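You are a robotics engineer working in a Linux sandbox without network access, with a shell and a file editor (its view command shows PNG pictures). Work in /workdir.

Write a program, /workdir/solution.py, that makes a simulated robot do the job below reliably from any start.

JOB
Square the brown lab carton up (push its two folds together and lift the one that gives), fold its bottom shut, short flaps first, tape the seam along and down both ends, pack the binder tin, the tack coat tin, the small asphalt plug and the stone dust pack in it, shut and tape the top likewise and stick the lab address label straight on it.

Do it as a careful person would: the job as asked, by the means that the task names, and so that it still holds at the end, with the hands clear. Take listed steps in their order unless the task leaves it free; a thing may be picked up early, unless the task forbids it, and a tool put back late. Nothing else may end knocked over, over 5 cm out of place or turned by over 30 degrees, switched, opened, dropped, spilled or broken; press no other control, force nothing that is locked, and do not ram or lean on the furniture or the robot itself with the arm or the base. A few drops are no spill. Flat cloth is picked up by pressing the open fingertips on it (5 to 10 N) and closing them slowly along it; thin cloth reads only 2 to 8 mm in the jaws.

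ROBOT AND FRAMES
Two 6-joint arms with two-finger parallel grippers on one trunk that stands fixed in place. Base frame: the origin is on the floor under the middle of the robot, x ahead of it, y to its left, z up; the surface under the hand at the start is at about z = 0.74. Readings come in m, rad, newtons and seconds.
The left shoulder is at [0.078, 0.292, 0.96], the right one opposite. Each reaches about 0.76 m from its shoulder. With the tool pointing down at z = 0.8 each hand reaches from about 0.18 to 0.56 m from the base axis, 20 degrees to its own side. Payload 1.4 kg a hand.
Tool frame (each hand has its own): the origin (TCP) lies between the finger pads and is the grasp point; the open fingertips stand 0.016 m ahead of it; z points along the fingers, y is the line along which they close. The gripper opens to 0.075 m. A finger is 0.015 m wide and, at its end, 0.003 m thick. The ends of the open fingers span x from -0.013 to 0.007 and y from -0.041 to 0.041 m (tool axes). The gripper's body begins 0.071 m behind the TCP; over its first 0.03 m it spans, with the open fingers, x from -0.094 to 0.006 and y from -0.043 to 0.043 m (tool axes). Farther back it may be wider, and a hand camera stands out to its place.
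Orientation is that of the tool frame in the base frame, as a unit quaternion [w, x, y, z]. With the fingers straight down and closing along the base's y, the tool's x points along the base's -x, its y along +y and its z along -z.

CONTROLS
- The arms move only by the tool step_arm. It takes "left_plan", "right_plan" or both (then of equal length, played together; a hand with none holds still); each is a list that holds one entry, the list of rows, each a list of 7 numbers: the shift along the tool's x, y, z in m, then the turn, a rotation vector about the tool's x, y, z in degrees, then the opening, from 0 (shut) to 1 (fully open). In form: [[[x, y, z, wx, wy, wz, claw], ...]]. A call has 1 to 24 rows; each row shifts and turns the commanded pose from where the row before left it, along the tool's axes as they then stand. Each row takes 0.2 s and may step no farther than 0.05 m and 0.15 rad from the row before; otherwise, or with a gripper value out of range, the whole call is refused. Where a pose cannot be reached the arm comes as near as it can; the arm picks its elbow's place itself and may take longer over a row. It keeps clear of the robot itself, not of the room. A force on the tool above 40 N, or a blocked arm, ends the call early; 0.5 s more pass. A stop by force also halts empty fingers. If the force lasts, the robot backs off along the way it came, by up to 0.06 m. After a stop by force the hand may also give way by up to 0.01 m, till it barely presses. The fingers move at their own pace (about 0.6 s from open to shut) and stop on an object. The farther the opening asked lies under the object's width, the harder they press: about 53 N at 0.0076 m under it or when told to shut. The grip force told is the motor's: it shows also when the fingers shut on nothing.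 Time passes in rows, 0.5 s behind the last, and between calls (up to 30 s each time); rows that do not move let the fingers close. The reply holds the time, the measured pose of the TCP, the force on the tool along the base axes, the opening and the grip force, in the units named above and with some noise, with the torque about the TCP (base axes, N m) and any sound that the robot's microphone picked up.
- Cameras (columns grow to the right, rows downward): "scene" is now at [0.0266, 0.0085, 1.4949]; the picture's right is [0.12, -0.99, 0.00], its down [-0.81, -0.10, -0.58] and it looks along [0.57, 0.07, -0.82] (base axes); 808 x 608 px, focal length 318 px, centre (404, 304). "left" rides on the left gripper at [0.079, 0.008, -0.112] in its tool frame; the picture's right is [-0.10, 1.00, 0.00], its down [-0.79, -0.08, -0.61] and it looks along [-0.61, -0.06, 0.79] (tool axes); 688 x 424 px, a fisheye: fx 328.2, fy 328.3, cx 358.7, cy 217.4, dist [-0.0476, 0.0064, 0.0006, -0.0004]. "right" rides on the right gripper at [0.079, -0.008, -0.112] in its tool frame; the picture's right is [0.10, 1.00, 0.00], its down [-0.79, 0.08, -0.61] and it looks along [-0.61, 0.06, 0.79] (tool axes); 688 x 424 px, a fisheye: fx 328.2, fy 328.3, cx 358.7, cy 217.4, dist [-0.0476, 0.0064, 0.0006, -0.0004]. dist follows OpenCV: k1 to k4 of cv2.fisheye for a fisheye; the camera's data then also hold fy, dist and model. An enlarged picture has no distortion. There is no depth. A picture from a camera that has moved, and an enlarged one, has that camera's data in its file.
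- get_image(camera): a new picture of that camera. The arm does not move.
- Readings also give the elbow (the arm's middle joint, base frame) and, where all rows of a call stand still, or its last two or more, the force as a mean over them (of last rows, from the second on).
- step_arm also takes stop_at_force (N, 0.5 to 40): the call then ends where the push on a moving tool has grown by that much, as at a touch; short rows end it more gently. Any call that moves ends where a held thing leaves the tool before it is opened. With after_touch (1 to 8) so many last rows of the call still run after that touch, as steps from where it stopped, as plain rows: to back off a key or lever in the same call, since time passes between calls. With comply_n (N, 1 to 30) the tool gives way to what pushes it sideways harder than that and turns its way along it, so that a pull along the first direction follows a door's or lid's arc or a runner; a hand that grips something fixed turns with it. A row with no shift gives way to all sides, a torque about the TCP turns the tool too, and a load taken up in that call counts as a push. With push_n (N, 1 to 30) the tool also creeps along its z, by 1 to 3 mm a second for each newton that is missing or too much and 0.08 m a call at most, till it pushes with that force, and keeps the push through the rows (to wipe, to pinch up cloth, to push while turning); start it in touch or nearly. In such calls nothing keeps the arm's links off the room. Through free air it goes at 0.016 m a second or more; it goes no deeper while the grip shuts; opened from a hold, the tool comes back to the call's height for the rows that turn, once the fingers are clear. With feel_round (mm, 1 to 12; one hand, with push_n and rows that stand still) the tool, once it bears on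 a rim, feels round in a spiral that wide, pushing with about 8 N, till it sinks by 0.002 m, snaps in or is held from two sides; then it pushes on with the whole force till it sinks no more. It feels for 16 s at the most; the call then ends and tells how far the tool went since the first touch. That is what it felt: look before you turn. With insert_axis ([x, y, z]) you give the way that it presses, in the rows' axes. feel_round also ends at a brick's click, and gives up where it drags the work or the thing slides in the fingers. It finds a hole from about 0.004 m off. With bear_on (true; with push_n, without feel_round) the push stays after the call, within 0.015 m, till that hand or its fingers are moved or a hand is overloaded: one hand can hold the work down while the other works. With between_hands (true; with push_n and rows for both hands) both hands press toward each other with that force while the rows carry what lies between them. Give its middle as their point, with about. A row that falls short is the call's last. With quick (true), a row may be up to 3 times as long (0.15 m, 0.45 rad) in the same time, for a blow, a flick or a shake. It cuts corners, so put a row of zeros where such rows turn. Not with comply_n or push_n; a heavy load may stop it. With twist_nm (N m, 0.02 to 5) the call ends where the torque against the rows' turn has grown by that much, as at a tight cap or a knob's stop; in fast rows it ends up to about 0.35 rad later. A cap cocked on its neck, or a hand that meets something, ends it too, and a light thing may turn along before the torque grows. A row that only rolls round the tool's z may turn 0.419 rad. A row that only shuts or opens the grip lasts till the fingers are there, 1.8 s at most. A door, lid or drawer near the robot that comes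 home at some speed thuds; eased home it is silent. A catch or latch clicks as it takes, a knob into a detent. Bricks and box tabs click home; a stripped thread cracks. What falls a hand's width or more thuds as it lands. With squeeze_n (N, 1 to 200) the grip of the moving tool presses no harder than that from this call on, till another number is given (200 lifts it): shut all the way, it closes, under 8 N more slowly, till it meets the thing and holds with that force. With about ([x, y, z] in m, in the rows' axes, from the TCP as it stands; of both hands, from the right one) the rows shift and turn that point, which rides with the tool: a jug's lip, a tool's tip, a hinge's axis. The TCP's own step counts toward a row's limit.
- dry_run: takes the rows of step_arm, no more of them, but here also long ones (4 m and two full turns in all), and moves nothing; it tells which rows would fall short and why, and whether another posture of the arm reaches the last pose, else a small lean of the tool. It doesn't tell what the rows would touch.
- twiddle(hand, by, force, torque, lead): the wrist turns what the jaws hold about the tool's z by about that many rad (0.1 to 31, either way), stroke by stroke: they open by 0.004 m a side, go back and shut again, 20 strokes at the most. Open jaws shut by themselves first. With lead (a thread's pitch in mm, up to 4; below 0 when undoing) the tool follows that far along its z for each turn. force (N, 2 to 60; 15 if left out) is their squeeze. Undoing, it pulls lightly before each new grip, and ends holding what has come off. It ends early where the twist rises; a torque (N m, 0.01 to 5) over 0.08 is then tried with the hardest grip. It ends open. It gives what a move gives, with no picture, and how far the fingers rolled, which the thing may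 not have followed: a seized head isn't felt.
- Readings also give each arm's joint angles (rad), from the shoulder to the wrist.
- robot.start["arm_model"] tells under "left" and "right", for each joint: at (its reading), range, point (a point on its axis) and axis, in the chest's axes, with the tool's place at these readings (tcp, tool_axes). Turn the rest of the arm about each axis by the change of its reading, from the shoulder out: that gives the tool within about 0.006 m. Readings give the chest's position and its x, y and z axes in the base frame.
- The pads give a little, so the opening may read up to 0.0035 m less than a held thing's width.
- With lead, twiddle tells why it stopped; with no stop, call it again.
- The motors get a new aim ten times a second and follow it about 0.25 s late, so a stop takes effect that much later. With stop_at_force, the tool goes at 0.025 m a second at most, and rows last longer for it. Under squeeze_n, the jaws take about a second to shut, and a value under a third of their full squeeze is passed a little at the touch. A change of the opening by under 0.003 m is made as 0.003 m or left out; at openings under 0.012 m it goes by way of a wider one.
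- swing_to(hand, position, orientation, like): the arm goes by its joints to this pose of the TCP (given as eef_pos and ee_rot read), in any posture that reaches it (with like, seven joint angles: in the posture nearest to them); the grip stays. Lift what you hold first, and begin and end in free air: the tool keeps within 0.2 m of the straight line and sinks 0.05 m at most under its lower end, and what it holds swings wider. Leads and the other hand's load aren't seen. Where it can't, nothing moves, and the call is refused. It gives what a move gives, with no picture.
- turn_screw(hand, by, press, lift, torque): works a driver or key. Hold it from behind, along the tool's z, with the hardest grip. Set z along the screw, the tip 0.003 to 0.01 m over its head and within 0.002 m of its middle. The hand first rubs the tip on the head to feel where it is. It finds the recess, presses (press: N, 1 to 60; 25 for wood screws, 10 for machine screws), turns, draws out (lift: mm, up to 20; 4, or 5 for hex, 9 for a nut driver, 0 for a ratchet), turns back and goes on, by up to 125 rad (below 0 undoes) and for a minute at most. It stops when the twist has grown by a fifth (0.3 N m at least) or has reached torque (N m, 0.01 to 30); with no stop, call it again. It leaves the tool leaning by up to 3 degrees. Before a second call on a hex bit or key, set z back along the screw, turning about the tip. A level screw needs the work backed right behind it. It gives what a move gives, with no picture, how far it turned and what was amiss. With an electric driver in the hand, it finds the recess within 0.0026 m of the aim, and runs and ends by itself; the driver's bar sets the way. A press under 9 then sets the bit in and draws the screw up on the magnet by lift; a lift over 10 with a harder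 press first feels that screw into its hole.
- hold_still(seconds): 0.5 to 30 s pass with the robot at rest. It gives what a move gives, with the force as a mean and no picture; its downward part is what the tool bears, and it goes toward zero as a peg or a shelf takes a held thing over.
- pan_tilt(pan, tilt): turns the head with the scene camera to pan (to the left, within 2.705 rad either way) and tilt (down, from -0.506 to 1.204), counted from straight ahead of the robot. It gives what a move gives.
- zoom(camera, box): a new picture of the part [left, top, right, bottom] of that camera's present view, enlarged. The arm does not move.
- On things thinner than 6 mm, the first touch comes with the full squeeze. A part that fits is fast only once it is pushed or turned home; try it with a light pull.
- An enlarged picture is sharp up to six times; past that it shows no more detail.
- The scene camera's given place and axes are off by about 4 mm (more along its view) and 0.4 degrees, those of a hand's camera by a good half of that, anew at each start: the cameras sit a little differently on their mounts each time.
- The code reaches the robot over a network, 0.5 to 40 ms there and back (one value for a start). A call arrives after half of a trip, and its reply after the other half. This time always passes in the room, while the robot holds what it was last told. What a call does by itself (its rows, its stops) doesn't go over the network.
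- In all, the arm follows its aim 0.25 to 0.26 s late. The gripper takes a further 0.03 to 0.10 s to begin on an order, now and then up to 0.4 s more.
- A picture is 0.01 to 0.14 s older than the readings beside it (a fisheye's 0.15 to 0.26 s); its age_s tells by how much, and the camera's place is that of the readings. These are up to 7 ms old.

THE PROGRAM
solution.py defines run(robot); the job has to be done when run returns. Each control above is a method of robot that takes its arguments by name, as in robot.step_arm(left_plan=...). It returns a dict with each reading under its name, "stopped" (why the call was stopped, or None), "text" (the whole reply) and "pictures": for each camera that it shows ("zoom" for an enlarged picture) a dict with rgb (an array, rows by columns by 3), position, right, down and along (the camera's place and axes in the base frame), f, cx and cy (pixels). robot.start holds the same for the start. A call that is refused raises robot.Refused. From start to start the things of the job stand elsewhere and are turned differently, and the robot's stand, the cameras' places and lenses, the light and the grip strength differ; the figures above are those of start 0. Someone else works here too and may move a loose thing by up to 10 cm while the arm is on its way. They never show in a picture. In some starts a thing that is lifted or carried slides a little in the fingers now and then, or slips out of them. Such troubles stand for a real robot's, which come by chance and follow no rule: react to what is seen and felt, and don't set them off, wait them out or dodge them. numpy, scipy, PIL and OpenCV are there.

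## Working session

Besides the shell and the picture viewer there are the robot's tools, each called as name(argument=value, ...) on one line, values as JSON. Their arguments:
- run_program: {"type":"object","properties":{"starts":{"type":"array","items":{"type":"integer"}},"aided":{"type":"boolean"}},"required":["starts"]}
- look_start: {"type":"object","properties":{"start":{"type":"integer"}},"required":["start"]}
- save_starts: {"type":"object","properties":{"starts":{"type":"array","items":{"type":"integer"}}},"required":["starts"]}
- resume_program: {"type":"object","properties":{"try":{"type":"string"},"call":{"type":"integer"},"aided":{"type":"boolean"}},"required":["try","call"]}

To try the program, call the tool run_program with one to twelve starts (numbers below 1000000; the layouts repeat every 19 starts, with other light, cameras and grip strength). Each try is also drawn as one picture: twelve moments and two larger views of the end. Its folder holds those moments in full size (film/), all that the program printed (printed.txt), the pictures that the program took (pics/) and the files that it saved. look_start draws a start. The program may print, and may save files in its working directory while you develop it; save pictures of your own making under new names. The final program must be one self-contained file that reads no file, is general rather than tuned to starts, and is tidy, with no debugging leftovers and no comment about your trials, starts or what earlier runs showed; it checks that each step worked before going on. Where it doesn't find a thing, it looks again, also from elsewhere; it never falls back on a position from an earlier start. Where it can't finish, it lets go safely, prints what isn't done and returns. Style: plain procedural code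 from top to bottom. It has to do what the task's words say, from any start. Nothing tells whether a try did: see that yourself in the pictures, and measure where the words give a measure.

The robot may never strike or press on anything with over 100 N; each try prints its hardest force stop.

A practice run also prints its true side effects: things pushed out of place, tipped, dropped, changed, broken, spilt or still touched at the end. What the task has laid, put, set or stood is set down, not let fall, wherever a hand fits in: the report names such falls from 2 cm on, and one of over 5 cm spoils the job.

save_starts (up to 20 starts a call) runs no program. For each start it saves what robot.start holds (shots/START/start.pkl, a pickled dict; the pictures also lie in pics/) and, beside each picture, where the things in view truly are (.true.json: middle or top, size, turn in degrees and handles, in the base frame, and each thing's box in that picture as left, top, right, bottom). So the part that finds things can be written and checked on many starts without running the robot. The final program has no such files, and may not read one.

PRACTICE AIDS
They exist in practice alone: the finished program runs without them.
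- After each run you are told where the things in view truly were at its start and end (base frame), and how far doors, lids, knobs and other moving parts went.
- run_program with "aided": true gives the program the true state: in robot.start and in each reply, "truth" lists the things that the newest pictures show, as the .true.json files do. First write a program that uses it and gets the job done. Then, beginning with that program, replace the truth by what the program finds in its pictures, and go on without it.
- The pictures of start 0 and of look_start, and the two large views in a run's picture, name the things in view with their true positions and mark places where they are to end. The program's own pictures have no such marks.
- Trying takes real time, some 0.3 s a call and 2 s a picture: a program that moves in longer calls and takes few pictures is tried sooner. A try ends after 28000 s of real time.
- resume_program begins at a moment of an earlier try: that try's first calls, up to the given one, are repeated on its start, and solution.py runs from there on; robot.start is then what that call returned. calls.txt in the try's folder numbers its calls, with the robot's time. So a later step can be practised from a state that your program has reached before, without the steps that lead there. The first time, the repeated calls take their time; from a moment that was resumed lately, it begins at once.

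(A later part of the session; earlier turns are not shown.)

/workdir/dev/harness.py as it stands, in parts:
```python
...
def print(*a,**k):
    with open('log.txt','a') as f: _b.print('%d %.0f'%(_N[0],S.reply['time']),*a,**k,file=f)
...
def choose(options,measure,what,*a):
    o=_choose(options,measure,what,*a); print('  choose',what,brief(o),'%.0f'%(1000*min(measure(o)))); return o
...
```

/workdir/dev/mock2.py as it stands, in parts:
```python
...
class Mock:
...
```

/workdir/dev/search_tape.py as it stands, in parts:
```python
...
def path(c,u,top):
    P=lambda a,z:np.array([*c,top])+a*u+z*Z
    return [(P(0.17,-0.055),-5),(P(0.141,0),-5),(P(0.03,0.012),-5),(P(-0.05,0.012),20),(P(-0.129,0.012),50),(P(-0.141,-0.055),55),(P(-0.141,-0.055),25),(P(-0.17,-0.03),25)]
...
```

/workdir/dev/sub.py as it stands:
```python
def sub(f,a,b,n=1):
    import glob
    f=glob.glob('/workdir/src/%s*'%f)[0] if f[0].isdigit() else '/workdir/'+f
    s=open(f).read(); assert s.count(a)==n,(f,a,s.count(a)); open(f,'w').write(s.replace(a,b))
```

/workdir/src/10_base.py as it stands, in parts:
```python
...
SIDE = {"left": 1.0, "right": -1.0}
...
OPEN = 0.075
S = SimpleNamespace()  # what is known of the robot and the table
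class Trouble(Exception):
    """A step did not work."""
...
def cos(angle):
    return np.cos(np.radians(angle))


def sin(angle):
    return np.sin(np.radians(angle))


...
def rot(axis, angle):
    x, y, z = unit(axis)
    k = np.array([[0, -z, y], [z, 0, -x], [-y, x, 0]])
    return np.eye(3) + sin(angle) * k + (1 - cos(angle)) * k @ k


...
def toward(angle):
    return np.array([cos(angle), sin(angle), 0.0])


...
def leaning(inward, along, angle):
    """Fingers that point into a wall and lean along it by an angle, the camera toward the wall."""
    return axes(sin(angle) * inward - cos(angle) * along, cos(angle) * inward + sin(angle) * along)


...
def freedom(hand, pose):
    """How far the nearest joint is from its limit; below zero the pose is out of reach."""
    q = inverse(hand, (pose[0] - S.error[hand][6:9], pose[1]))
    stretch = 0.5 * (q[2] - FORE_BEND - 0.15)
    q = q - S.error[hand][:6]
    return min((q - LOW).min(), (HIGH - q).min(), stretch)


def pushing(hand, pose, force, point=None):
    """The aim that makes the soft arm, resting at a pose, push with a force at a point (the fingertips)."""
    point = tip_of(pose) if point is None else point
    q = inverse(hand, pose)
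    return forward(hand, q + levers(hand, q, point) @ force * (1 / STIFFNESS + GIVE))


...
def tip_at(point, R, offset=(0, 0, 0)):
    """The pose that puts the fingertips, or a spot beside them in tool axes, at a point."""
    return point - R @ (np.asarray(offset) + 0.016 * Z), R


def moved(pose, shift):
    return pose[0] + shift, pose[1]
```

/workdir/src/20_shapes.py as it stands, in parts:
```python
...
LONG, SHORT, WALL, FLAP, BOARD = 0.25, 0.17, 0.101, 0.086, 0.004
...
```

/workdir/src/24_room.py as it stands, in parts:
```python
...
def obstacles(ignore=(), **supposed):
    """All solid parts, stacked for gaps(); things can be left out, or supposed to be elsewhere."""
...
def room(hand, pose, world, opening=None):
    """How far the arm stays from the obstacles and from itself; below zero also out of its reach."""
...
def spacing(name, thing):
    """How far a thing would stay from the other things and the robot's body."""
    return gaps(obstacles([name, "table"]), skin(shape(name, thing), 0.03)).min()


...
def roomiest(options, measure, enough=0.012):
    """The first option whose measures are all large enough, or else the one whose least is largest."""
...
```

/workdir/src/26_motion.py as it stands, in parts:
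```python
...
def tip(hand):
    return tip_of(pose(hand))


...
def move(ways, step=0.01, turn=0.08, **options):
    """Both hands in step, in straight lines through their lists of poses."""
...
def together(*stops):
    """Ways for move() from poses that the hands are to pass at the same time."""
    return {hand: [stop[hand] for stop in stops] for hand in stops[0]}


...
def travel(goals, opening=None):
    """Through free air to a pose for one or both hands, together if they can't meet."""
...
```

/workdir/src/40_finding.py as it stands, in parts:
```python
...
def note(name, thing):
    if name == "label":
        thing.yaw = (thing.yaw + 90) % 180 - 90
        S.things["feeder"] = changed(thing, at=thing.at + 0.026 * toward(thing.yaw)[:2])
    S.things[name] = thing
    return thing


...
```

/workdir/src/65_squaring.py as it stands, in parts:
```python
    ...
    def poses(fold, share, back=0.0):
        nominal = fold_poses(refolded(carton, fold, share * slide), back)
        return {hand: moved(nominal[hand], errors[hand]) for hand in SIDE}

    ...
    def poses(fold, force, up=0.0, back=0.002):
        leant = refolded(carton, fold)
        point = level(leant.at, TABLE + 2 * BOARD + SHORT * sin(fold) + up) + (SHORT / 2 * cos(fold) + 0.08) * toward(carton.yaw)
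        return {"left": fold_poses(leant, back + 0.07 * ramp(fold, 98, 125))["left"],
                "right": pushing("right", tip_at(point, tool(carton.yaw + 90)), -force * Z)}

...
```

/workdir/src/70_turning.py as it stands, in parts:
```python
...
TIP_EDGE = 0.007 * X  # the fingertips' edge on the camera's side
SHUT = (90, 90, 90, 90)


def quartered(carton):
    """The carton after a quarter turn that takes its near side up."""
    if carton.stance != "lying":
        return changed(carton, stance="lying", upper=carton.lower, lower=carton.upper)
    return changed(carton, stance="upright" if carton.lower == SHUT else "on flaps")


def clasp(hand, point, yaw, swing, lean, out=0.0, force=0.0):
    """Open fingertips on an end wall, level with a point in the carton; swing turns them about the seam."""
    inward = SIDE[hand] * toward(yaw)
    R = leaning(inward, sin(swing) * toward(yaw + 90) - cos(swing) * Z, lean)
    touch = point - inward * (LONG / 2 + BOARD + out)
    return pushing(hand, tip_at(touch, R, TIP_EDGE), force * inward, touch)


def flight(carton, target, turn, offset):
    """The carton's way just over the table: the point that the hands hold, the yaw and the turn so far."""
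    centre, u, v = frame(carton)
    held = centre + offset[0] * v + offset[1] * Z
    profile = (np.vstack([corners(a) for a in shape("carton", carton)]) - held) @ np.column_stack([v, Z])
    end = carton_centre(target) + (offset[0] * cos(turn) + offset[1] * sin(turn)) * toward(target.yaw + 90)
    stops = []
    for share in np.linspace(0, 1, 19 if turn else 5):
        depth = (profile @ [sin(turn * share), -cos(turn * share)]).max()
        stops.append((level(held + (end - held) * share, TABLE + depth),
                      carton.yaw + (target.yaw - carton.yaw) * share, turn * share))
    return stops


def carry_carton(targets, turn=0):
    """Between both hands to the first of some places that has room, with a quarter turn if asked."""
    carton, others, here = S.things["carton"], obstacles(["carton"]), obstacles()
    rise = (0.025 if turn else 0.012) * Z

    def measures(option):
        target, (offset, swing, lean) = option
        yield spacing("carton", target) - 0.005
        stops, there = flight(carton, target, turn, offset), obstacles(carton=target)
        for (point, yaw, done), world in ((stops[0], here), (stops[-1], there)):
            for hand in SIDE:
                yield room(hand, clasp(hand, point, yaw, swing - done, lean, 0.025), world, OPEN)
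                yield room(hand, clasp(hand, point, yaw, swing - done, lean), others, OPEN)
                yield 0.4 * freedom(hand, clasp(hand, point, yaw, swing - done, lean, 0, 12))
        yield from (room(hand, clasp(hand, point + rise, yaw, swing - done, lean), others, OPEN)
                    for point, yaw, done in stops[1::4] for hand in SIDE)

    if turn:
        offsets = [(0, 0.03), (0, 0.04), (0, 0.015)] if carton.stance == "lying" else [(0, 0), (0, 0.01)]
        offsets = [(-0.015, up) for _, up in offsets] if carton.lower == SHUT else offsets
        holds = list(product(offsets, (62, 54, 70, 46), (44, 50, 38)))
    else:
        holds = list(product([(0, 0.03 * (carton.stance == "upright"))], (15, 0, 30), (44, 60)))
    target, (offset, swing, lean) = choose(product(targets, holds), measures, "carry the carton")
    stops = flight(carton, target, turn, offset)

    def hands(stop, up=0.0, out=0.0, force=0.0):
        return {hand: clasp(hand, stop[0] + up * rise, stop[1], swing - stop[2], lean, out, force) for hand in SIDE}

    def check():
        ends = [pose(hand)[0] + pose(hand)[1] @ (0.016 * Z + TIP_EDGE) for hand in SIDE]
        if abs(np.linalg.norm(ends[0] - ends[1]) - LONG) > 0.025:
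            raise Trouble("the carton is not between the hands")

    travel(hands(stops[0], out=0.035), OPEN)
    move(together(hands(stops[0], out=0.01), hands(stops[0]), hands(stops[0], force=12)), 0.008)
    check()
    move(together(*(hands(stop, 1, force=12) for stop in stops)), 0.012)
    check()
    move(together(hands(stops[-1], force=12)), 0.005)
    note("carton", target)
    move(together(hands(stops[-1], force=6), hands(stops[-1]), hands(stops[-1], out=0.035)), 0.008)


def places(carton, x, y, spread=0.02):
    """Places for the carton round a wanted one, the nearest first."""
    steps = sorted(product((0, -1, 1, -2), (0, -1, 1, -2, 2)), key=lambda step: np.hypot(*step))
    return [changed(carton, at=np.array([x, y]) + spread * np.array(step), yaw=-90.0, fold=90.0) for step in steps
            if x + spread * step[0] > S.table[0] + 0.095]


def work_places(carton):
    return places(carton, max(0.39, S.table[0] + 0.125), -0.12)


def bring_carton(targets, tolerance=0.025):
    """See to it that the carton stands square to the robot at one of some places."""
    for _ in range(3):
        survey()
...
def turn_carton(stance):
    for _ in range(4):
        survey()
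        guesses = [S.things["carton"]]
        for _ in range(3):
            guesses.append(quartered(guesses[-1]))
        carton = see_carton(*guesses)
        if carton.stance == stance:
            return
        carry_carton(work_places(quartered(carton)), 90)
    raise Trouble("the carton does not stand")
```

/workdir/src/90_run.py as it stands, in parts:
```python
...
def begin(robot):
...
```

```bash
cd /workdir; python3 - <<'E'
import sys; sys.path.insert(0,'dev')
from sub import sub
sub('70',"(62, 54, 70, 46), (44, 50, 38)))","(62, 54, 70, 46, 38), (35, 30, 39)))")
sub('70',"(15, 0, 30), (44, 60)))","(15, 0, 30, 45), (35, 39)))")
sub('65','''    move(together(*(poses(fold, 2, back=0.03) for fold in (130, 120, 110, 100, 90)), poses(88, 0, 0.04, 0.04)))
''','''    move({"right": [poses(fold, 2)["right"] for fold in (130, 120, 110, 100, 90)] + [poses(88, 0, 0.04)["right"]]})
''')
E
cat src/75_closing.py; (python3 dev/mock2.py -q 0 1 2 3 4 5 6 7 8 > /tmp/m1.txt 2>&1 & python3 dev/mock2.py -q 9 10 11 12 13 14 15 16 17 18 > /tmp/m2.txt 2>&1; wait); cat /tmp/m1.txt /tmp/m2.txt | grep -v '^  *File\|^    ' | cut -c1-150
```

```text
# ---------------------------------------------------------------- folding the flaps

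def set_flaps(**angles):
    carton = S.things["carton"]
    note("carton", changed(carton, upper=tuple(angles.get(name, old) for name, old in zip(("left", "right", "near", "far"), carton.upper))))


def fold_short_flaps():
    """Both at once and far into the carton, so that they spring back to level."""
    centre, u, _ = frame()
    hinges = {hand: centre - side * LONG / 2 * u + (WALL / 2 - BOARD) * Z for hand, side in SIDE.items()}

    def fingers(angle, force=0.0, off=0.0):
        poses = {}
        for hand, side in SIDE.items():
            along, out = cos(angle) * Z + sin(angle) * side * u, sin(angle) * Z - cos(angle) * side * u
            R = leaning(side * u, -Z, np.interp(angle, (0, 110, 150), (40, 60, 78))) @ rot(Z, 180)
            touch = hinges[hand] + np.interp(angle, (90, 150), (0.06, 0.048)) * along + (0.003 + off) * out
            poses[hand] = pushing(hand, tip_at(touch, R, TIP_EDGE), -force * out, touch)
        return poses

    travel(fingers(0, off=0.03), 0.0)
    move(together(*(fingers(angle, np.interp(angle, (30, 120), (0, 6))) for angle in (*range(0, 131, 10), 137))))
    wait(8)
    reached = [(tip(hand) - hinges[hand]) @ np.column_stack([Z, side * u]) for hand, side in SIDE.items()]
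    move(together(*(fingers(angle) for angle in range(130, 59, -10))))
    move(together({hand: moved(pose, 0.05 * Z) for hand, pose in fingers(60).items()}), 0.015)
    if min(heading(way) % 360 for way in reached) < 135:
        raise Trouble("the short flaps did not go down far enough")
    note("carton", changed(S.things["carton"], fold=90.0))
    set_flaps(left=90, right=90)


def fold_long_flap(name):
    """The left hand bears on the flap's edge and rolls it down; it springs back half the way."""
    carton = see_carton()
    centre, u, v = frame()
    inward = v if name == "near" else -v
    hinge = centre + WALL / 2 * Z - (SHORT + BOARD) / 2 * inward + 0.015 * u
    pitch, bearing = (-6, [-0.02, 0.005, -0.013]) if name == "near" else (28, [0.01, 0.012, -0.028])
    R = rot(v, -50) @ tool(carton.yaw + 90, pitch)

    def finger(angle, force=0.0, up=0.0):
        touch, slant = hinge + FLAP * (cos(angle) * Z + sin(angle) * inward) + up * Z, min(8, 90 - angle)
        return pushing("left", tip_at(touch, R, bearing), force * (sin(slant) * inward - cos(slant) * Z), touch)

    travel({"left": finger(0, up=0.035)}, 0.0)
    move({"left": [finger(0), finger(0, 7)]}, 0.008)
    move({"left": [finger(angle, 9) for angle in np.linspace(0, 90, 13)[1:]]}, 0.007)
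    move({"left": [finger(90, 13)]})
    wait(6)
    short = tip("left")[2] - tip_of(finger(90))[2]
    move({"left": [finger(90), *(finger(angle, up=0.012) for angle in (80, 70, 60, 50)), finger(40, up=0.04)]}, 0.015)
    if short > 0.03:
        set_flaps(left=60, right=60)
        raise Trouble(f"the {name} long flap did not go down")
    set_flaps(**{name: 50})


def fold_flaps():
    bring_carton(work_places)
    if min(S.things["carton"].upper[:2]) < 90:
        fold_short_flaps()
    for k, name in ((2, "near"), (3, "far")):
        if S.things["carton"].upper[k] < 50:
            park()
            fold_long_flap(name)


# ---------------------------------------------------------------- taping

ROLLER_RADIUS = 0.013
ABOVE = forward("left", np.array([-0.55, -0.15, 1.35, 0.3, -0.2, 1.5]))  # clear of the gun's way


def gun_pose(point, yaw, lead, force=np.zeros(3)):
    """The right hand's aim for the roller to be at a point, the handle leading it leftward by an angle."""
    load = S.held["right"]
    roller = load.grasp[1].T @ (level(load.thing.at, GUN_Z) + rot(Z, load.thing.yaw) @ GUN_ROLLER - load.grasp[0])
    R = axes(sin(lead) * toward(yaw) - cos(lead) * Z, toward(yaw + 90))
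    return pushing("right", (point - R @ roller, R), force, point)


def hold_long_flaps():
    """A left finger on each long flap keeps the seam shut. Gives the hand's pose without the push."""
    centre, u, _ = frame()
    rest = tip_at(centre + (WALL / 2 + BOARD) * Z - 0.06 * u, leaning(u, -Z, 55) @ rot(Z, 180))
    travel({"left": moved(rest, 0.075 * Z)}, OPEN)
    for height, force in ((0.035, 0), (0.03, 10), (0.015, 14), (0, 16), (0, 20)):
        move({"left": [pushing("left", moved(rest, height * Z), -force * Z)]}, 0.008)
    if pose("left")[0][2] > rest[0][2] + 0.012:
        raise Trouble("the long flaps do not shut")
    return rest


def tape_seam():
    """Up the right wall, along the seam and down the left wall; then the tape is drawn over the blade."""
    locate("gun")
    bring_carton(work_places)
    take_gun(taping_grasp(S.things["gun"]))
    regauge_gun()
    lift("right")
    rest = hold_long_flaps()
    resting = S.things["carton"]
    carton = see_carton(changed(resting, upper=SHUT))
    note("carton", changed(carton, upper=resting.upper))
    centre, u, v = frame()
    top, wall = WALL / 2 + BOARD + ROLLER_RADIUS, LONG / 2 + BOARD + ROLLER_RADIUS

    def gun(along, height, lead, force=np.zeros(3)):
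        return gun_pose(centre + along * u + height * Z - 0.002 * v, carton.yaw, lead, force)

    def roll(step, *stops):
        move({"right": list(stops)}, step, 0.05)
        check_load("right")

    world = obstacles(["carton"])
    lead = choose((85, 77, 68, 60), lambda lead: [room("right", gun(-wall - 0.02, top - 0.08, lead), world)], "tape the left wall")
    travel({"right": gun(wall + 0.035, -0.005, -5)})
    regauge_gun()
    S.heard = ""
    roll(0.006, gun(wall, -0.005, -5, -4 * u))
    roll(0.004, gun(wall, 0.035, -5, 0.5 * Z - 4 * u), gun(wall - 0.004, top + 0.003, -5, 0.5 * Z - 1.5 * u))
    roll(0.005, gun(0.118, top + 0.008, -5))
    roll(0.005, gun(0.118, top, -5, -8 * Z))
    roll(0.006, gun(0.02, top, -5, -9 * Z - u))
    if "rip" not in S.heard:
        raise Trouble("the tape did not stick to the carton")
    note("carton", carton)
    move({"left": [moved(rest, 0.01 * Z), moved(rest, 0.06 * Z - 0.05 * u)]}, 0.012)
    travel({"left": ABOVE}, 0.0)
    roll(0.008, gun(-0.04, top, 35, -8 * Z - u))
    roll(0.008, gun(-0.105, top, lead, -6 * Z))
    roll(0.004, gun(-0.15, top - 0.003, lead, -3.5 * Z))
    roll(0.004, gun(-0.157, top - 0.021, lead))
    point = centre + (WALL / 2 + BOARD) * Z - 0.04 * u + 0.03 * v
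    brace = tip_at(point, tool(heading(point - base("left")), 25, 95, -15))
    travel({"left": moved(brace, 0.03 * Z)})
    move({"left": [brace, pushing("left", brace, -13 * Z - 3 * u)]}, 0.008)
    roll(0.004, gun(-0.152, top - 0.043, lead))
    roll(0.004, gun(0.003 - wall, top - 0.043, lead, 6 * u - 0.5 * Z))
    roll(0.004, gun(0.003 - wall, top - 0.071, lead, 6 * u - 0.5 * Z))
    roll(0.006, gun(-0.165, top - 0.075, lead))
    move({"left": [moved(brace, 0.03 * Z)]})
    travel({"left": ABOVE})
    roll(0.012, gun(-0.175, 0.01, 35), gun(-0.17, 0.11, 22))
    roll(0.03, gun(0.1, 0.11, 0))
    if "snap" not in S.heard:
        raise Trouble("the tape was not cut")
    regauge_gun()
    put_down("right", S.held["right"].thing)


== 0: t=711 calls=257 pics=57 cpu=12.7 
   choose carry the carton 3 
== 1: t=704 calls=255 pics=57 cpu=14.4 
   choose carry the carton -16 
Trouble: no room to carry the carton

== 2: t=193 calls=87 pics=32 cpu=6.2 
   choose carry the carton -3 
Trouble: no room to carry the carton

== 3: t=193 calls=86 pics=32 cpu=6.3 
   choose carry the carton 3 
== 4: t=710 calls=257 pics=57 cpu=15.4 
   choose carry the carton -16 
Trouble: no room to carry the carton

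== 5: t=195 calls=88 pics=32 cpu=7.5 
   choose carry the carton 3 
== 6: t=733 calls=265 pics=58 cpu=14.6 
   choose open the carton 6 
   choose open the carton 6 
   choose carry the carton -5 
Trouble: no room to carry the carton

== 7: t=195 calls=87 pics=32 cpu=7.1 
   choose carry the carton -16 
Trouble: no room to carry the carton

== 8: t=193 calls=86 pics=32 cpu=7.1 
   choose carry the carton 3 
== 9: t=708 calls=257 pics=57 cpu=11.9 
   choose carry the carton -16 
Trouble: no room to carry the carton

== 10: t=202 calls=88 pics=32 cpu=6.4 
   choose carry the carton 3 
== 11: t=705 calls=255 pics=57 cpu=14.5 
   choose carry the carton -16 
Trouble: no room to carry the carton

== 12: t=192 calls=87 pics=32 cpu=6.0 
   choose carry the carton -16 
Trouble: no room to carry the carton

== 13: t=197 calls=88 pics=32 cpu=6.3 
   choose open the carton -2 
Trouble: no room to open the carton

== 14: t=69 calls=41 pics=26 cpu=1.1 
   choose carry the carton -16 
Trouble: no room to carry the carton

== 15: t=194 calls=88 pics=32 cpu=7.2 
   choose carry the carton 3 
== 16: t=710 calls=256 pics=57 cpu=18.3 
   choose carry the carton -3 
Trouble: no room to carry the carton

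== 17: t=190 calls=86 pics=32 cpu=8.1 
   choose carry the carton -16 
Trouble: no room to carry the carton

== 18: t=196 calls=87 pics=32 cpu=7.5 
```

```bash
cd /workdir; cat > dev/t21.py <<'E'
import sys; sys.argv=['x','-q']
exec(open('/workdir/dev/mock2.py').read().split("if __name__")[0])
M=Mock(0); M.n=0; begin(M); S.things={}
def fr(hand,pt,sw,ln):
    w=obstacles()
    return min(room(hand,clasp(hand,pt,-90,sw,ln,0.025),w,OPEN),room(hand,clasp(hand,pt,-90,sw,ln),w,OPEN),0.4*freedom(hand,clasp(hand,pt,-90,sw,ln,0,10)))
for z,name in((0.85,'lying'),(0.877,'standing'),(0.80,'upright')):
  print(name,'range of swing with room>0.012, lean 36 (left / right)')
  for y in(0,-0.04,-0.08,-0.12):
    s='y %.2f '%y
    for x in(0.27,0.31,0.35,0.39,0.43):
        s+='| %.2f '%x
        for h in SIDE:
            ok=[sw for sw in range(-60,130,4) if fr(h,np.array([x,y,z]),sw,36)>0.012]
            s+=('%4d..%-4d'%(min(ok),max(ok)) if ok else '    --    ')
    print(s)
E
python3 dev/t21.py; python3 dev/layouts.py >/dev/null 2>&1
```

```text
lying range of swing with room>0.012, lean 36 (left / right)
y 0.00 | 0.27  -60..44   -60..44  | 0.31  -60..60   -60..60  | 0.35  -52..64   -52..64  | 0.39  -44..68   -44..68  | 0.43  -36..76   -36..76  
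y -0.04 | 0.27  -60..40   -60..56  | 0.31  -60..52   -52..68  | 0.35  -56..60   -44..68  | 0.39  -48..68   -36..72  | 0.43  -40..72   -32..76  
y -0.08 | 0.27  -60..40   -56..48  | 0.31  -60..52   -48..72  | 0.35  -60..60   -40..76  | 0.39  -52..64   -32..76  | 0.43  -48..72   -24..80  
y -0.12 | 0.27     --     -48..48  | 0.31   40..52   -40..72  | 0.35  -60..60   -32..80  | 0.39  -60..64   -24..84  | 0.43  -52..72   -16..84  
standing range of swing with room>0.012, lean 36 (left / right)
y 0.00 | 0.27  -60..44   -60..44  | 0.31  -56..64   -56..64  | 0.35  -48..68   -48..68  | 0.39  -40..72   -40..72  | 0.43  -32..76   -32..76  
y -0.04 | 0.27  -60..40   -56..56  | 0.31  -60..60   -48..72  | 0.35  -52..64   -40..72  | 0.39  -44..72   -32..76  | 0.43  -40..76   -28..80  
y -0.08 | 0.27  -60..40   -48..48  | 0.31  -60..56   -40..80  | 0.35  -56..64   -32..80  | 0.39  -52..72   -28..80  | 0.43  -44..76   -20..84  
y -0.12 | 0.27   48..52   -40..48  | 0.31   40..56   -32..80  | 0.35  -60..64   -24..80  | 0.39  -56..72   -20..84  | 0.43  -48..76   -12..84  
upright range of swing with room>0.012, lean 36 (left / right)
y 0.00 | 0.27    0..0      0..0   | 0.31    0..0      0..0   | 0.35    0..0      0..0   | 0.39    0..0      0..0   | 0.43    0..0      0..0   
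y -0.04 | 0.27    0..0      0..0   | 0.31    0..0      0..0   | 0.35    0..0      0..0   | 0.39    0..0      0..0   | 0.43    0..0      0..0   
y -0.08 | 0.27     --       0..0   | 0.31     --       0..0   | 0.35    0..0      0..0   | 0.39    0..0      0..0   | 0.43    0..0      0..0   
y -0.12 | 0.27     --       0..0   | 0.31     --       0..0   | 0.35     --       0..0   | 0.39     --       0..0   | 0.43     --       0..0   
```

View /tmp/lay.png

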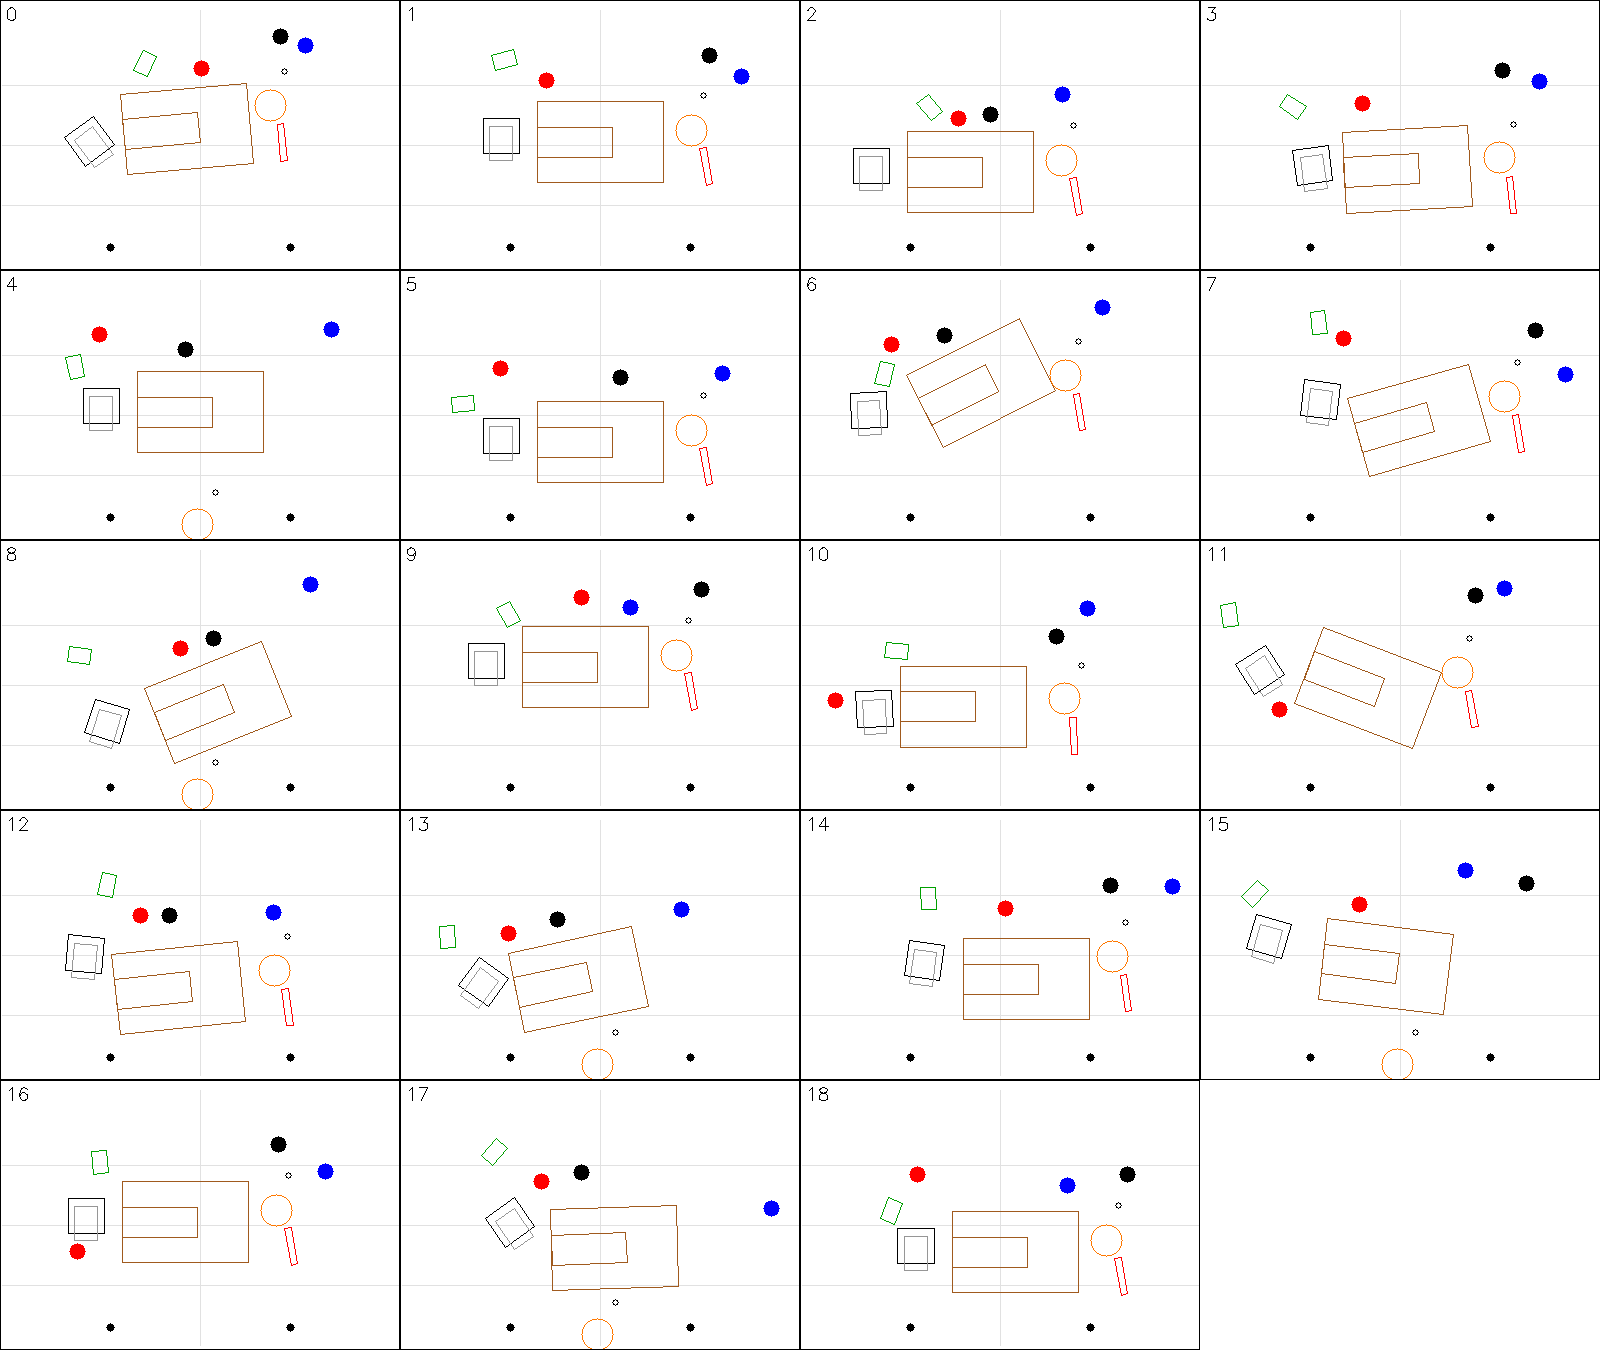

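```bash
cd /workdir; cat > dev/t21.py <<'E'
import sys; sys.argv=['x','-q']
exec(open('/workdir/dev/mock2.py').read().split("if __name__")[0])
M=Mock(0); M.n=0; begin(M); S.things={}
def clasp(hand, point, yaw, swing, lean, out=0.0, force=0.0):
    inward = SIDE[hand] * toward(yaw)
    R = leaning(inward, sin(swing) * toward(yaw + 90) - cos(swing) * Z, lean)@rot(Z,ROLL)
    touch = point - inward * (LONG / 2 + BOARD + out)
    return pushing(hand, tip_at(touch, R, TIP_EDGE*(1 if ROLL==0 else -1.1)), force * inward, touch)
def fr(hand,pt,sw,ln):
    w=obstacles()
    return min(room(hand,clasp(hand,pt,-90,sw,ln,0.02),w,OPEN),room(hand,clasp(hand,pt,-90,sw,ln),w,OPEN),0.4*freedom(hand,clasp(hand,pt,-90,sw,ln,0,9))+0.008)
for ROLL in (0,180):
 for z,name in((0.86,'lying'),(0.815,'upright')):
  print(ROLL,name,'range of swing with room>0.012, lean 36 (left / right)')
  for y in(0,-0.04,-0.08,-0.12,-0.14):
    s='y %5.2f '%y
    for x in(0.27,0.31,0.35,0.39,0.43):
        s+='| %.2f '%x
        for h in SIDE:
            ok=[sw for sw in range(-80,130,4) if fr(h,np.array([x,y,z]),sw,36)>0.012]
            s+=('%4d..%-4d'%(min(ok),max(ok)) if ok else '    --    ')
    print(s)
E
python3 dev/t21.py
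```

```text
0 lying range of swing with room>0.012, lean 36 (left / right)
y  0.00 | 0.27  -68..44   -68..44  | 0.31  -60..60   -60..60  | 0.35  -52..64   -52..64  | 0.39  -44..72   -44..72  | 0.43  -36..76   -36..76  
y -0.04 | 0.27  -72..40   -60..56  | 0.31  -64..56   -52..68  | 0.35  -56..64   -44..72  | 0.39  -48..68   -36..76  | 0.43  -40..76   -28..80  
y -0.08 | 0.27  -76..40   -56..48  | 0.31  -68..52   -44..76  | 0.35  -60..60   -36..76  | 0.39  -52..68   -32..80  | 0.43  -44..72   -24..80  
y -0.12 | 0.27  -76..48   -48..48  | 0.31  -72..52   -36..76  | 0.35  -64..60   -28..84  | 0.39  -60..68   -24..84  | 0.43  -52..76   -16..84  
y -0.14 | 0.27  -80..-80  -40..56  | 0.31   44..56   -32..76  | 0.35  -68..60   -24..80  | 0.39   32..68   -20..84  | 0.43   28..76   -12..84  
0 upright range of swing with room>0.012, lean 36 (left / right)
y  0.00 | 0.27  -16..16   -16..16  | 0.31  -16..16   -16..16  | 0.35  -16..16   -16..16  | 0.39  -16..16   -16..16  | 0.43  -16..16   -16..16  
y -0.04 | 0.27  -16..16   -16..16  | 0.31  -16..16   -16..16  | 0.35  -16..16   -16..16  | 0.39  -16..16   -16..16  | 0.43  -16..16   -16..16  
y -0.08 | 0.27     --     -16..16  | 0.31    8..16   -16..16  | 0.35  -16..16   -16..16  | 0.39  -16..16   -16..16  | 0.43  -16..16   -16..16  
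y -0.12 | 0.27     --     -16..16  | 0.31     --     -16..16  | 0.35     --     -16..16  | 0.39     --     -16..16  | 0.43   12..16   -16..16  
y -0.14 | 0.27     --     -16..16  | 0.31     --     -16..16  | 0.35     --     -16..16  | 0.39     --     -16..16  | 0.43     --     -16..16  
180 lying range of swing with room>0.012, lean 36 (left / right)
y  0.00 | 0.27  -56..32   -56..32  | 0.31  -48..40   -48..40  | 0.35  -40..56   -40..56  | 0.39  -36..64   -36..64  | 0.43  -28..68   -28..68  
y -0.04 | 0.27  -60..32   -48..36  | 0.31  -56..44   -40..44  | 0.35  -48..60   -36..56  | 0.39  -40..64   -28..68  | 0.43  -32..68   -24..68  
y -0.08 | 0.27  -68..36   -40..4   | 0.31  -60..48   -36..16  | 0.35  -52..60   -28..60  | 0.39  -44..64   -24..72  | 0.43  -36..68   -20..72  
y -0.12 | 0.27  -72..48   -32..-24 | 0.31  -64..60   -28..-16 | 0.35  -56..60   -20..-8  | 0.39  -48..64   -16..0   | 0.43  -40..68   -12..76  
y -0.14 | 0.27  -76..52      --    | 0.31  -68..60   -24..-24 | 0.35  -60..64      --    | 0.39  -52..68   -12..-12 | 0.43  -44..72    -8..80  
180 upright range of swing with room>0.012, lean 36 (left / right)
y  0.00 | 0.27  -60..24   -60..24  | 0.31  -56..36   -56..36  | 0.35  -48..52   -48..52  | 0.39  -40..56   -40..56  | 0.43  -32..60   -32..60  
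y -0.04 | 0.27  -68..24   -56..28  | 0.31  -60..40   -48..40  | 0.35  -52..48   -44..56  | 0.39  -44..56   -36..60  | 0.43  -36..60   -28..64  
y -0.08 | 0.27  -72..32   -52..4   | 0.31  -64..44   -44..16  | 0.35  -56..52   -36..60  | 0.39  -48..56   -28..64  | 0.43  -40..60   -24..68  
y -0.12 | 0.27  -76..32   -44..-24 | 0.31  -68..48   -36..-16 | 0.35  -60..52   -32..-8  | 0.39  -52..56   -24..0   | 0.43  -44..64   -16..72  
y -0.14 | 0.27  -76..32   -40..-32 | 0.31  -72..48   -32..-24 | 0.35  -64..52   -28..-20 | 0.39  -56..60   -20..-12 | 0.43  -44..64   -16..-8  
```

```bash
cd /workdir; python3 - <<'E'
import re
f='src/70_turning.py'; s=open(f).read()
a=s.index('def clasp'); b=s.index('def flight')
s=s[:a]+'''def clasp(hand, hold, stop, out=0.0, force=0.0):
    """Open fingertips on an end wall at a stop of the carton's flight. They hold only if they lean less than 45."""
    (swing, lean, roll), (point, yaw, done) = hold, stop
    inward = SIDE[hand] * toward(yaw)
    R = leaning(inward, sin(swing - done) * toward(yaw + 90) - cos(swing - done) * Z, lean) @ rot(Z, roll)
    touch = point - inward * (LONG / 2 + BOARD + out)
    return pushing(hand, tip_at(touch, R, cos(roll) * TIP_EDGE), force * inward, touch)


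'''+s[b:]
a=s.index('def carry_carton'); b=s.index('def places')
s=s[:a]+'''def carry_carton(targets, turn=0):
    """Between both hands to the first of some places that has room, with a quarter turn if asked."""
    carton, others, here = S.things["carton"], obstacles(["carton"]), obstacles()
    rise = (0.025 if turn else 0.012) * Z
    holds = list(product((58, 50, 66, 42) if turn else (0, 15, -15, 30, 45), (35, 30, 38), (0, 180)))
    if not turn:
        offsets = [(0, 0.025 * (carton.stance != "on flaps"))]
    elif carton.stance == "lying":
        offsets = [(-0.015 * (carton.lower == SHUT), up) for up in (0.03, 0.04, 0.015)]
    else:
        offsets = [(0, 0), (-0.02, 0)]

    def best_hold(hand, target, offset):
        stops, there = flight(carton, target, turn, offset), obstacles(carton=target)

        def measures(hold):
            for stop, world in ((stops[0], here), (stops[-1], there)):
                yield room(hand, clasp(hand, hold, stop, 0.02), world, OPEN)
                yield room(hand, clasp(hand, hold, stop), others, OPEN)
                yield 0.4 * freedom(hand, clasp(hand, hold, stop, 0, CLASP_FORCE)) + 0.004
            yield from (room(hand, moved(clasp(hand, hold, stop), rise), others, OPEN) for stop in stops[1::4])
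        return roomiest(holds, measures)

    def measures(option):
        yield spacing("carton", option[0]) - 0.005
        yield from (best_hold(hand, *option)[1] for hand in SIDE)

    target, offset = choose(product(targets, offsets), measures, "carry the carton")
    stops, chosen = flight(carton, target, turn, offset), {hand: best_hold(hand, target, offset)[0] for hand in SIDE}

    def hands(stop, up=0.0, out=0.0, force=0.0):
        return {hand: moved(clasp(hand, hold, stop, out, force), up * rise) for hand, hold in chosen.items()}

    def check():
        if abs(np.linalg.norm(tip("left") - tip("right")) - LONG - 0.012) > 0.022:
            raise Trouble("the carton is not between the hands")

    travel(hands(stops[0], out=0.03), OPEN)
    move(together(hands(stops[0], out=0.01), hands(stops[0]), hands(stops[0], force=CLASP_FORCE)), 0.008)
    check()
    move(together(*(hands(stop, 1, force=CLASP_FORCE) for stop in stops)), 0.012)
    move(together(hands(stops[-1], force=CLASP_FORCE)), 0.005)
    note("carton", target)
    check()
    move(together(hands(stops[-1], force=5), hands(stops[-1]), hands(stops[-1], out=0.03)), 0.008)


'''+s[b:]
s=s.replace("SHUT = (90, 90, 90, 90)\n","SHUT = (90, 90, 90, 90)\nCLASP_FORCE = 11\n")
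s=s.replace('''def work_places(carton):
    return places(carton, max(0.39, S.table[0] + 0.125), -0.12)
''','''def work_places(carton):
    return places(carton, max(0.39, S.table[0] + 0.125), -0.12)


def middle_places(carton):
    return places(carton, max(0.31, S.table[0] + 0.11), -0.02)
''')
s=s.replace('''        carry_carton(work_places(quartered(carton)), 90)
''','''        after = quartered(carton)
        carry_carton(work_places(after)[:1] * (stance == "on flaps") + places(after, max(0.35, S.table[0] + 0.125), -0.06), 90)
''')
open(f,'w').write(s)
E
cat > dev/mockall.sh <<'E'
#!/bin/bash
cd /workdir
(python3 dev/mock2.py $@ 0 1 2 3 4 5 6 7 8 > /tmp/m1.txt 2>&1 & python3 dev/mock2.py $@ 9 10 11 12 13 14 15 16 17 18 > /tmp/m2.txt 2>&1; wait); cat /tmp/m1.txt /tmp/m2.txt | grep -v '^  *File\|^     \|^$' | cut -c1-330
E
chmod +x dev/mockall.sh; time dev/mockall.sh -q
```

```text
== 0: t=733 calls=264 pics=58 cpu=5.7 
== 1: t=728 calls=263 pics=58 cpu=5.6 
== 2: t=736 calls=268 pics=58 cpu=5.9 
   choose carry the carton 4 
   choose carry the carton 2 
== 3: t=736 calls=264 pics=58 cpu=8.9 
== 4: t=734 calls=265 pics=58 cpu=5.8 
== 5: t=734 calls=265 pics=58 cpu=6.7 
== 6: t=738 calls=266 pics=58 cpu=5.1 
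   choose open the carton 6 
   choose open the carton 6 
== 7: t=748 calls=269 pics=58 cpu=8.5 
   choose carry the carton -2 
    carry_carton([place for place in targets(carton) if apart(place.at, wanted.at) < tolerance])
    ~~~~~~~~~~~~^^^^^^^^^^^^^^^^^^^^^^^^^^^^^^^^^^^^^^^^^^^^^^^^^^^^^^^^^^^^^^^^^^^^^^^^^^^^^^^^
    for h,rows in pl.items():
Trouble: no room to carry the carton
== 8: t=501 calls=186 pics=48 cpu=4.6 
== 9: t=732 calls=265 pics=58 cpu=5.5 
== 10: t=738 calls=265 pics=58 cpu=6.0 
== 11: t=728 calls=263 pics=58 cpu=4.9 
== 12: t=728 calls=264 pics=58 cpu=5.5 
== 13: t=737 calls=266 pics=58 cpu=5.7 
   choose open the carton -2 
    drag_flat_carton()
    ~~~~~~~~~~~~~~~~^^
    place = choose([changed(carton, at=np.array([front + dx, y]), yaw=-90.0) for dx, y in
Trouble: no room to open the carton
== 14: t=69 calls=41 pics=26 cpu=1.2 
== 15: t=734 calls=265 pics=58 cpu=5.7 
== 16: t=734 calls=264 pics=58 cpu=5.0 
== 17: t=737 calls=264 pics=58 cpu=9.4 
   choose carry the carton 4 
   choose carry the carton 7 
== 18: t=736 calls=265 pics=58 cpu=9.2 
real	0m59.292s
user	1m55.981s
sys	0m0.328s
```

```bash
cd /workdir; python3 - <<'E'
import sys; sys.path.insert(0,'dev')
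from sub import sub
sub('65',"(-0.1, -0.12, -0.08, -0.14, -0.06, -0.04))]","(-0.1, -0.12, -0.08, -0.14, -0.16, -0.18, -0.06, -0.04))]")
E
python3 dev/mock2.py -q -v 8 14 3 2>&1 | grep -v '^  *File\|^     \|^$' | cut -c1-200 | grep -v 'move the\|calib'
```

```text
look_round cpu 0.0 sim 5
find_things cpu 0.0 sim 0
   choose put the gun down 14 [(0.19 -0.61 28) [[ 0.346 -0.376  0.772] z[ 0.21  0.01 -0.98]]]
stage_gun cpu 0.1 sim 21
   choose open the carton 21 (0.31 -0.14 -90)
   choose open the carton 21 (0.31 -0.14 -90)
square_carton cpu 0.5 sim 125
   choose carry the carton 17 [(0.35 -0.06 -90) [-0.0 0.03]]
turn_carton on flaps cpu 0.5 sim 23
   choose put the carton 47 (0.39 -0.12 -90)
   choose carry the carton 19 [(0.39 -0.12 -90) [0 0.0]]
   choose put the carton 47 (0.39 -0.12 -90)
fold_flaps cpu 0.5 sim 105
   choose put the carton 47 (0.39 -0.12 -90)
   choose tape the left wall 39 85
tape_seam cpu 0.6 sim 120
   choose carry the carton 16 [(0.35 -0.06 -90) [0 0]]
   choose carry the carton 15 [(0.33 -0.06 -90) [-0.015 0.03]]
turn_carton upright cpu 1.4 sim 60
   choose put the carton 45 (0.39 -0.12 -90)
   choose carry the carton -2 [(0.39 -0.12 -90) [0 0.025]]
    carry_carton([place for place in targets(carton) if apart(place.at, wanted.at) < tolerance])
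    ~~~~~~~~~~~~^^^^^^^^^^^^^^^^^^^^^^^^^^^^^^^^^^^^^^^^^^^^^^^^^^^^^^^^^^^^^^^^^^^^^^^^^^^^^^^^
    for h,rows in pl.items():
Trouble: no room to carry the carton
== 8: t=501 calls=186 pics=48 cpu=4.9 
look_round cpu 0.0 sim 5
find_things cpu 0.0 sim 0
   choose put the gun down 14 [(0.26 -0.63 36) [[ 0.289 -0.417  0.772] z[ 0.21  0.03 -0.98]]]
stage_gun cpu 0.1 sim 21
   choose open the carton 19 (0.31 -0.18 -90)
   choose open the carton 19 (0.31 -0.18 -90)
square_carton cpu 0.6 sim 126
   choose carry the carton 18 [(0.35 -0.06 -90) [-0.0 0.03]]
turn_carton on flaps cpu 0.5 sim 27
   choose put the carton 50 (0.39 -0.12 -90)
   choose carry the carton 19 [(0.39 -0.12 -90) [0 0.0]]
   choose put the carton 50 (0.39 -0.12 -90)
fold_flaps cpu 0.5 sim 105
   choose put the carton 50 (0.39 -0.12 -90)
   choose tape the left wall 39 85
tape_seam cpu 0.5 sim 119
   choose carry the carton 15 [(0.35 -0.06 -90) [-0.02 0]]
   choose carry the carton -16 [(0.31 -0.02 -90) [-0.015 0.015]]
    carry_carton(work_places(after)[:1] * (stance == "on flaps") + places(after, max(0.35, S.table[0] + 0.125), -0.06), 90)
    ~~~~~~~~~~~~^^^^^^^^^^^^^^^^^^^^^^^^^^^^^^^^^^^^^^^^^^^^^^^^^^^^^^^^^^^^^^^^^^^^^^^^^^^^^^^^^^^^^^^^^^^^^^^^^^^^^^^^^^^
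    for h,rows in pl.items():
Trouble: no room to carry the carton
== 14: t=480 calls=181 pics=46 cpu=7.4 
look_round cpu 0.0 sim 5
find_things cpu 0.0 sim 0
   choose put the gun down 11 [(0.19 -0.61 28) [[ 0.249 -0.37   0.772] z[ 0.  0. -1.]]]
stage_gun cpu 0.1 sim 21
   choose open the carton 28 (0.31 -0.16 -90)
   choose open the carton 28 (0.31 -0.16 -90)
square_carton cpu 0.5 sim 125
   choose carry the carton 19 [(0.35 -0.06 -90) [-0.0 0.03]]
turn_carton on flaps cpu 0.5 sim 27
   choose put the carton 106 (0.39 -0.12 -90)
   choose carry the carton 19 [(0.39 -0.12 -90) [0 0.0]]
   choose put the carton 106 (0.39 -0.12 -90)
fold_flaps cpu 0.5 sim 105
   choose put the carton 106 (0.39 -0.12 -90)
   choose tape the left wall 39 85
tape_seam cpu 0.6 sim 120
   choose carry the carton 15 [(0.35 -0.06 -90) [-0.02 0]]
   choose carry the carton 4 [(0.37 -0.08 -90) [-0.015 0.04]]
turn_carton upright cpu 4.4 sim 59
   choose put the carton 105 (0.39 -0.12 -90)
   choose carry the carton 2 [(0.39 -0.12 -90) [0 0.025]]
   choose put the carton 105 (0.39 -0.12 -90)
fold_flaps cpu 0.7 sim 106
   choose put the carton 105 (0.39 -0.12 -90)
   choose tape the left wall 25 68
tape_seam cpu 0.7 sim 120
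== 3: t=736 calls=264 pics=58 cpu=9.2 
```

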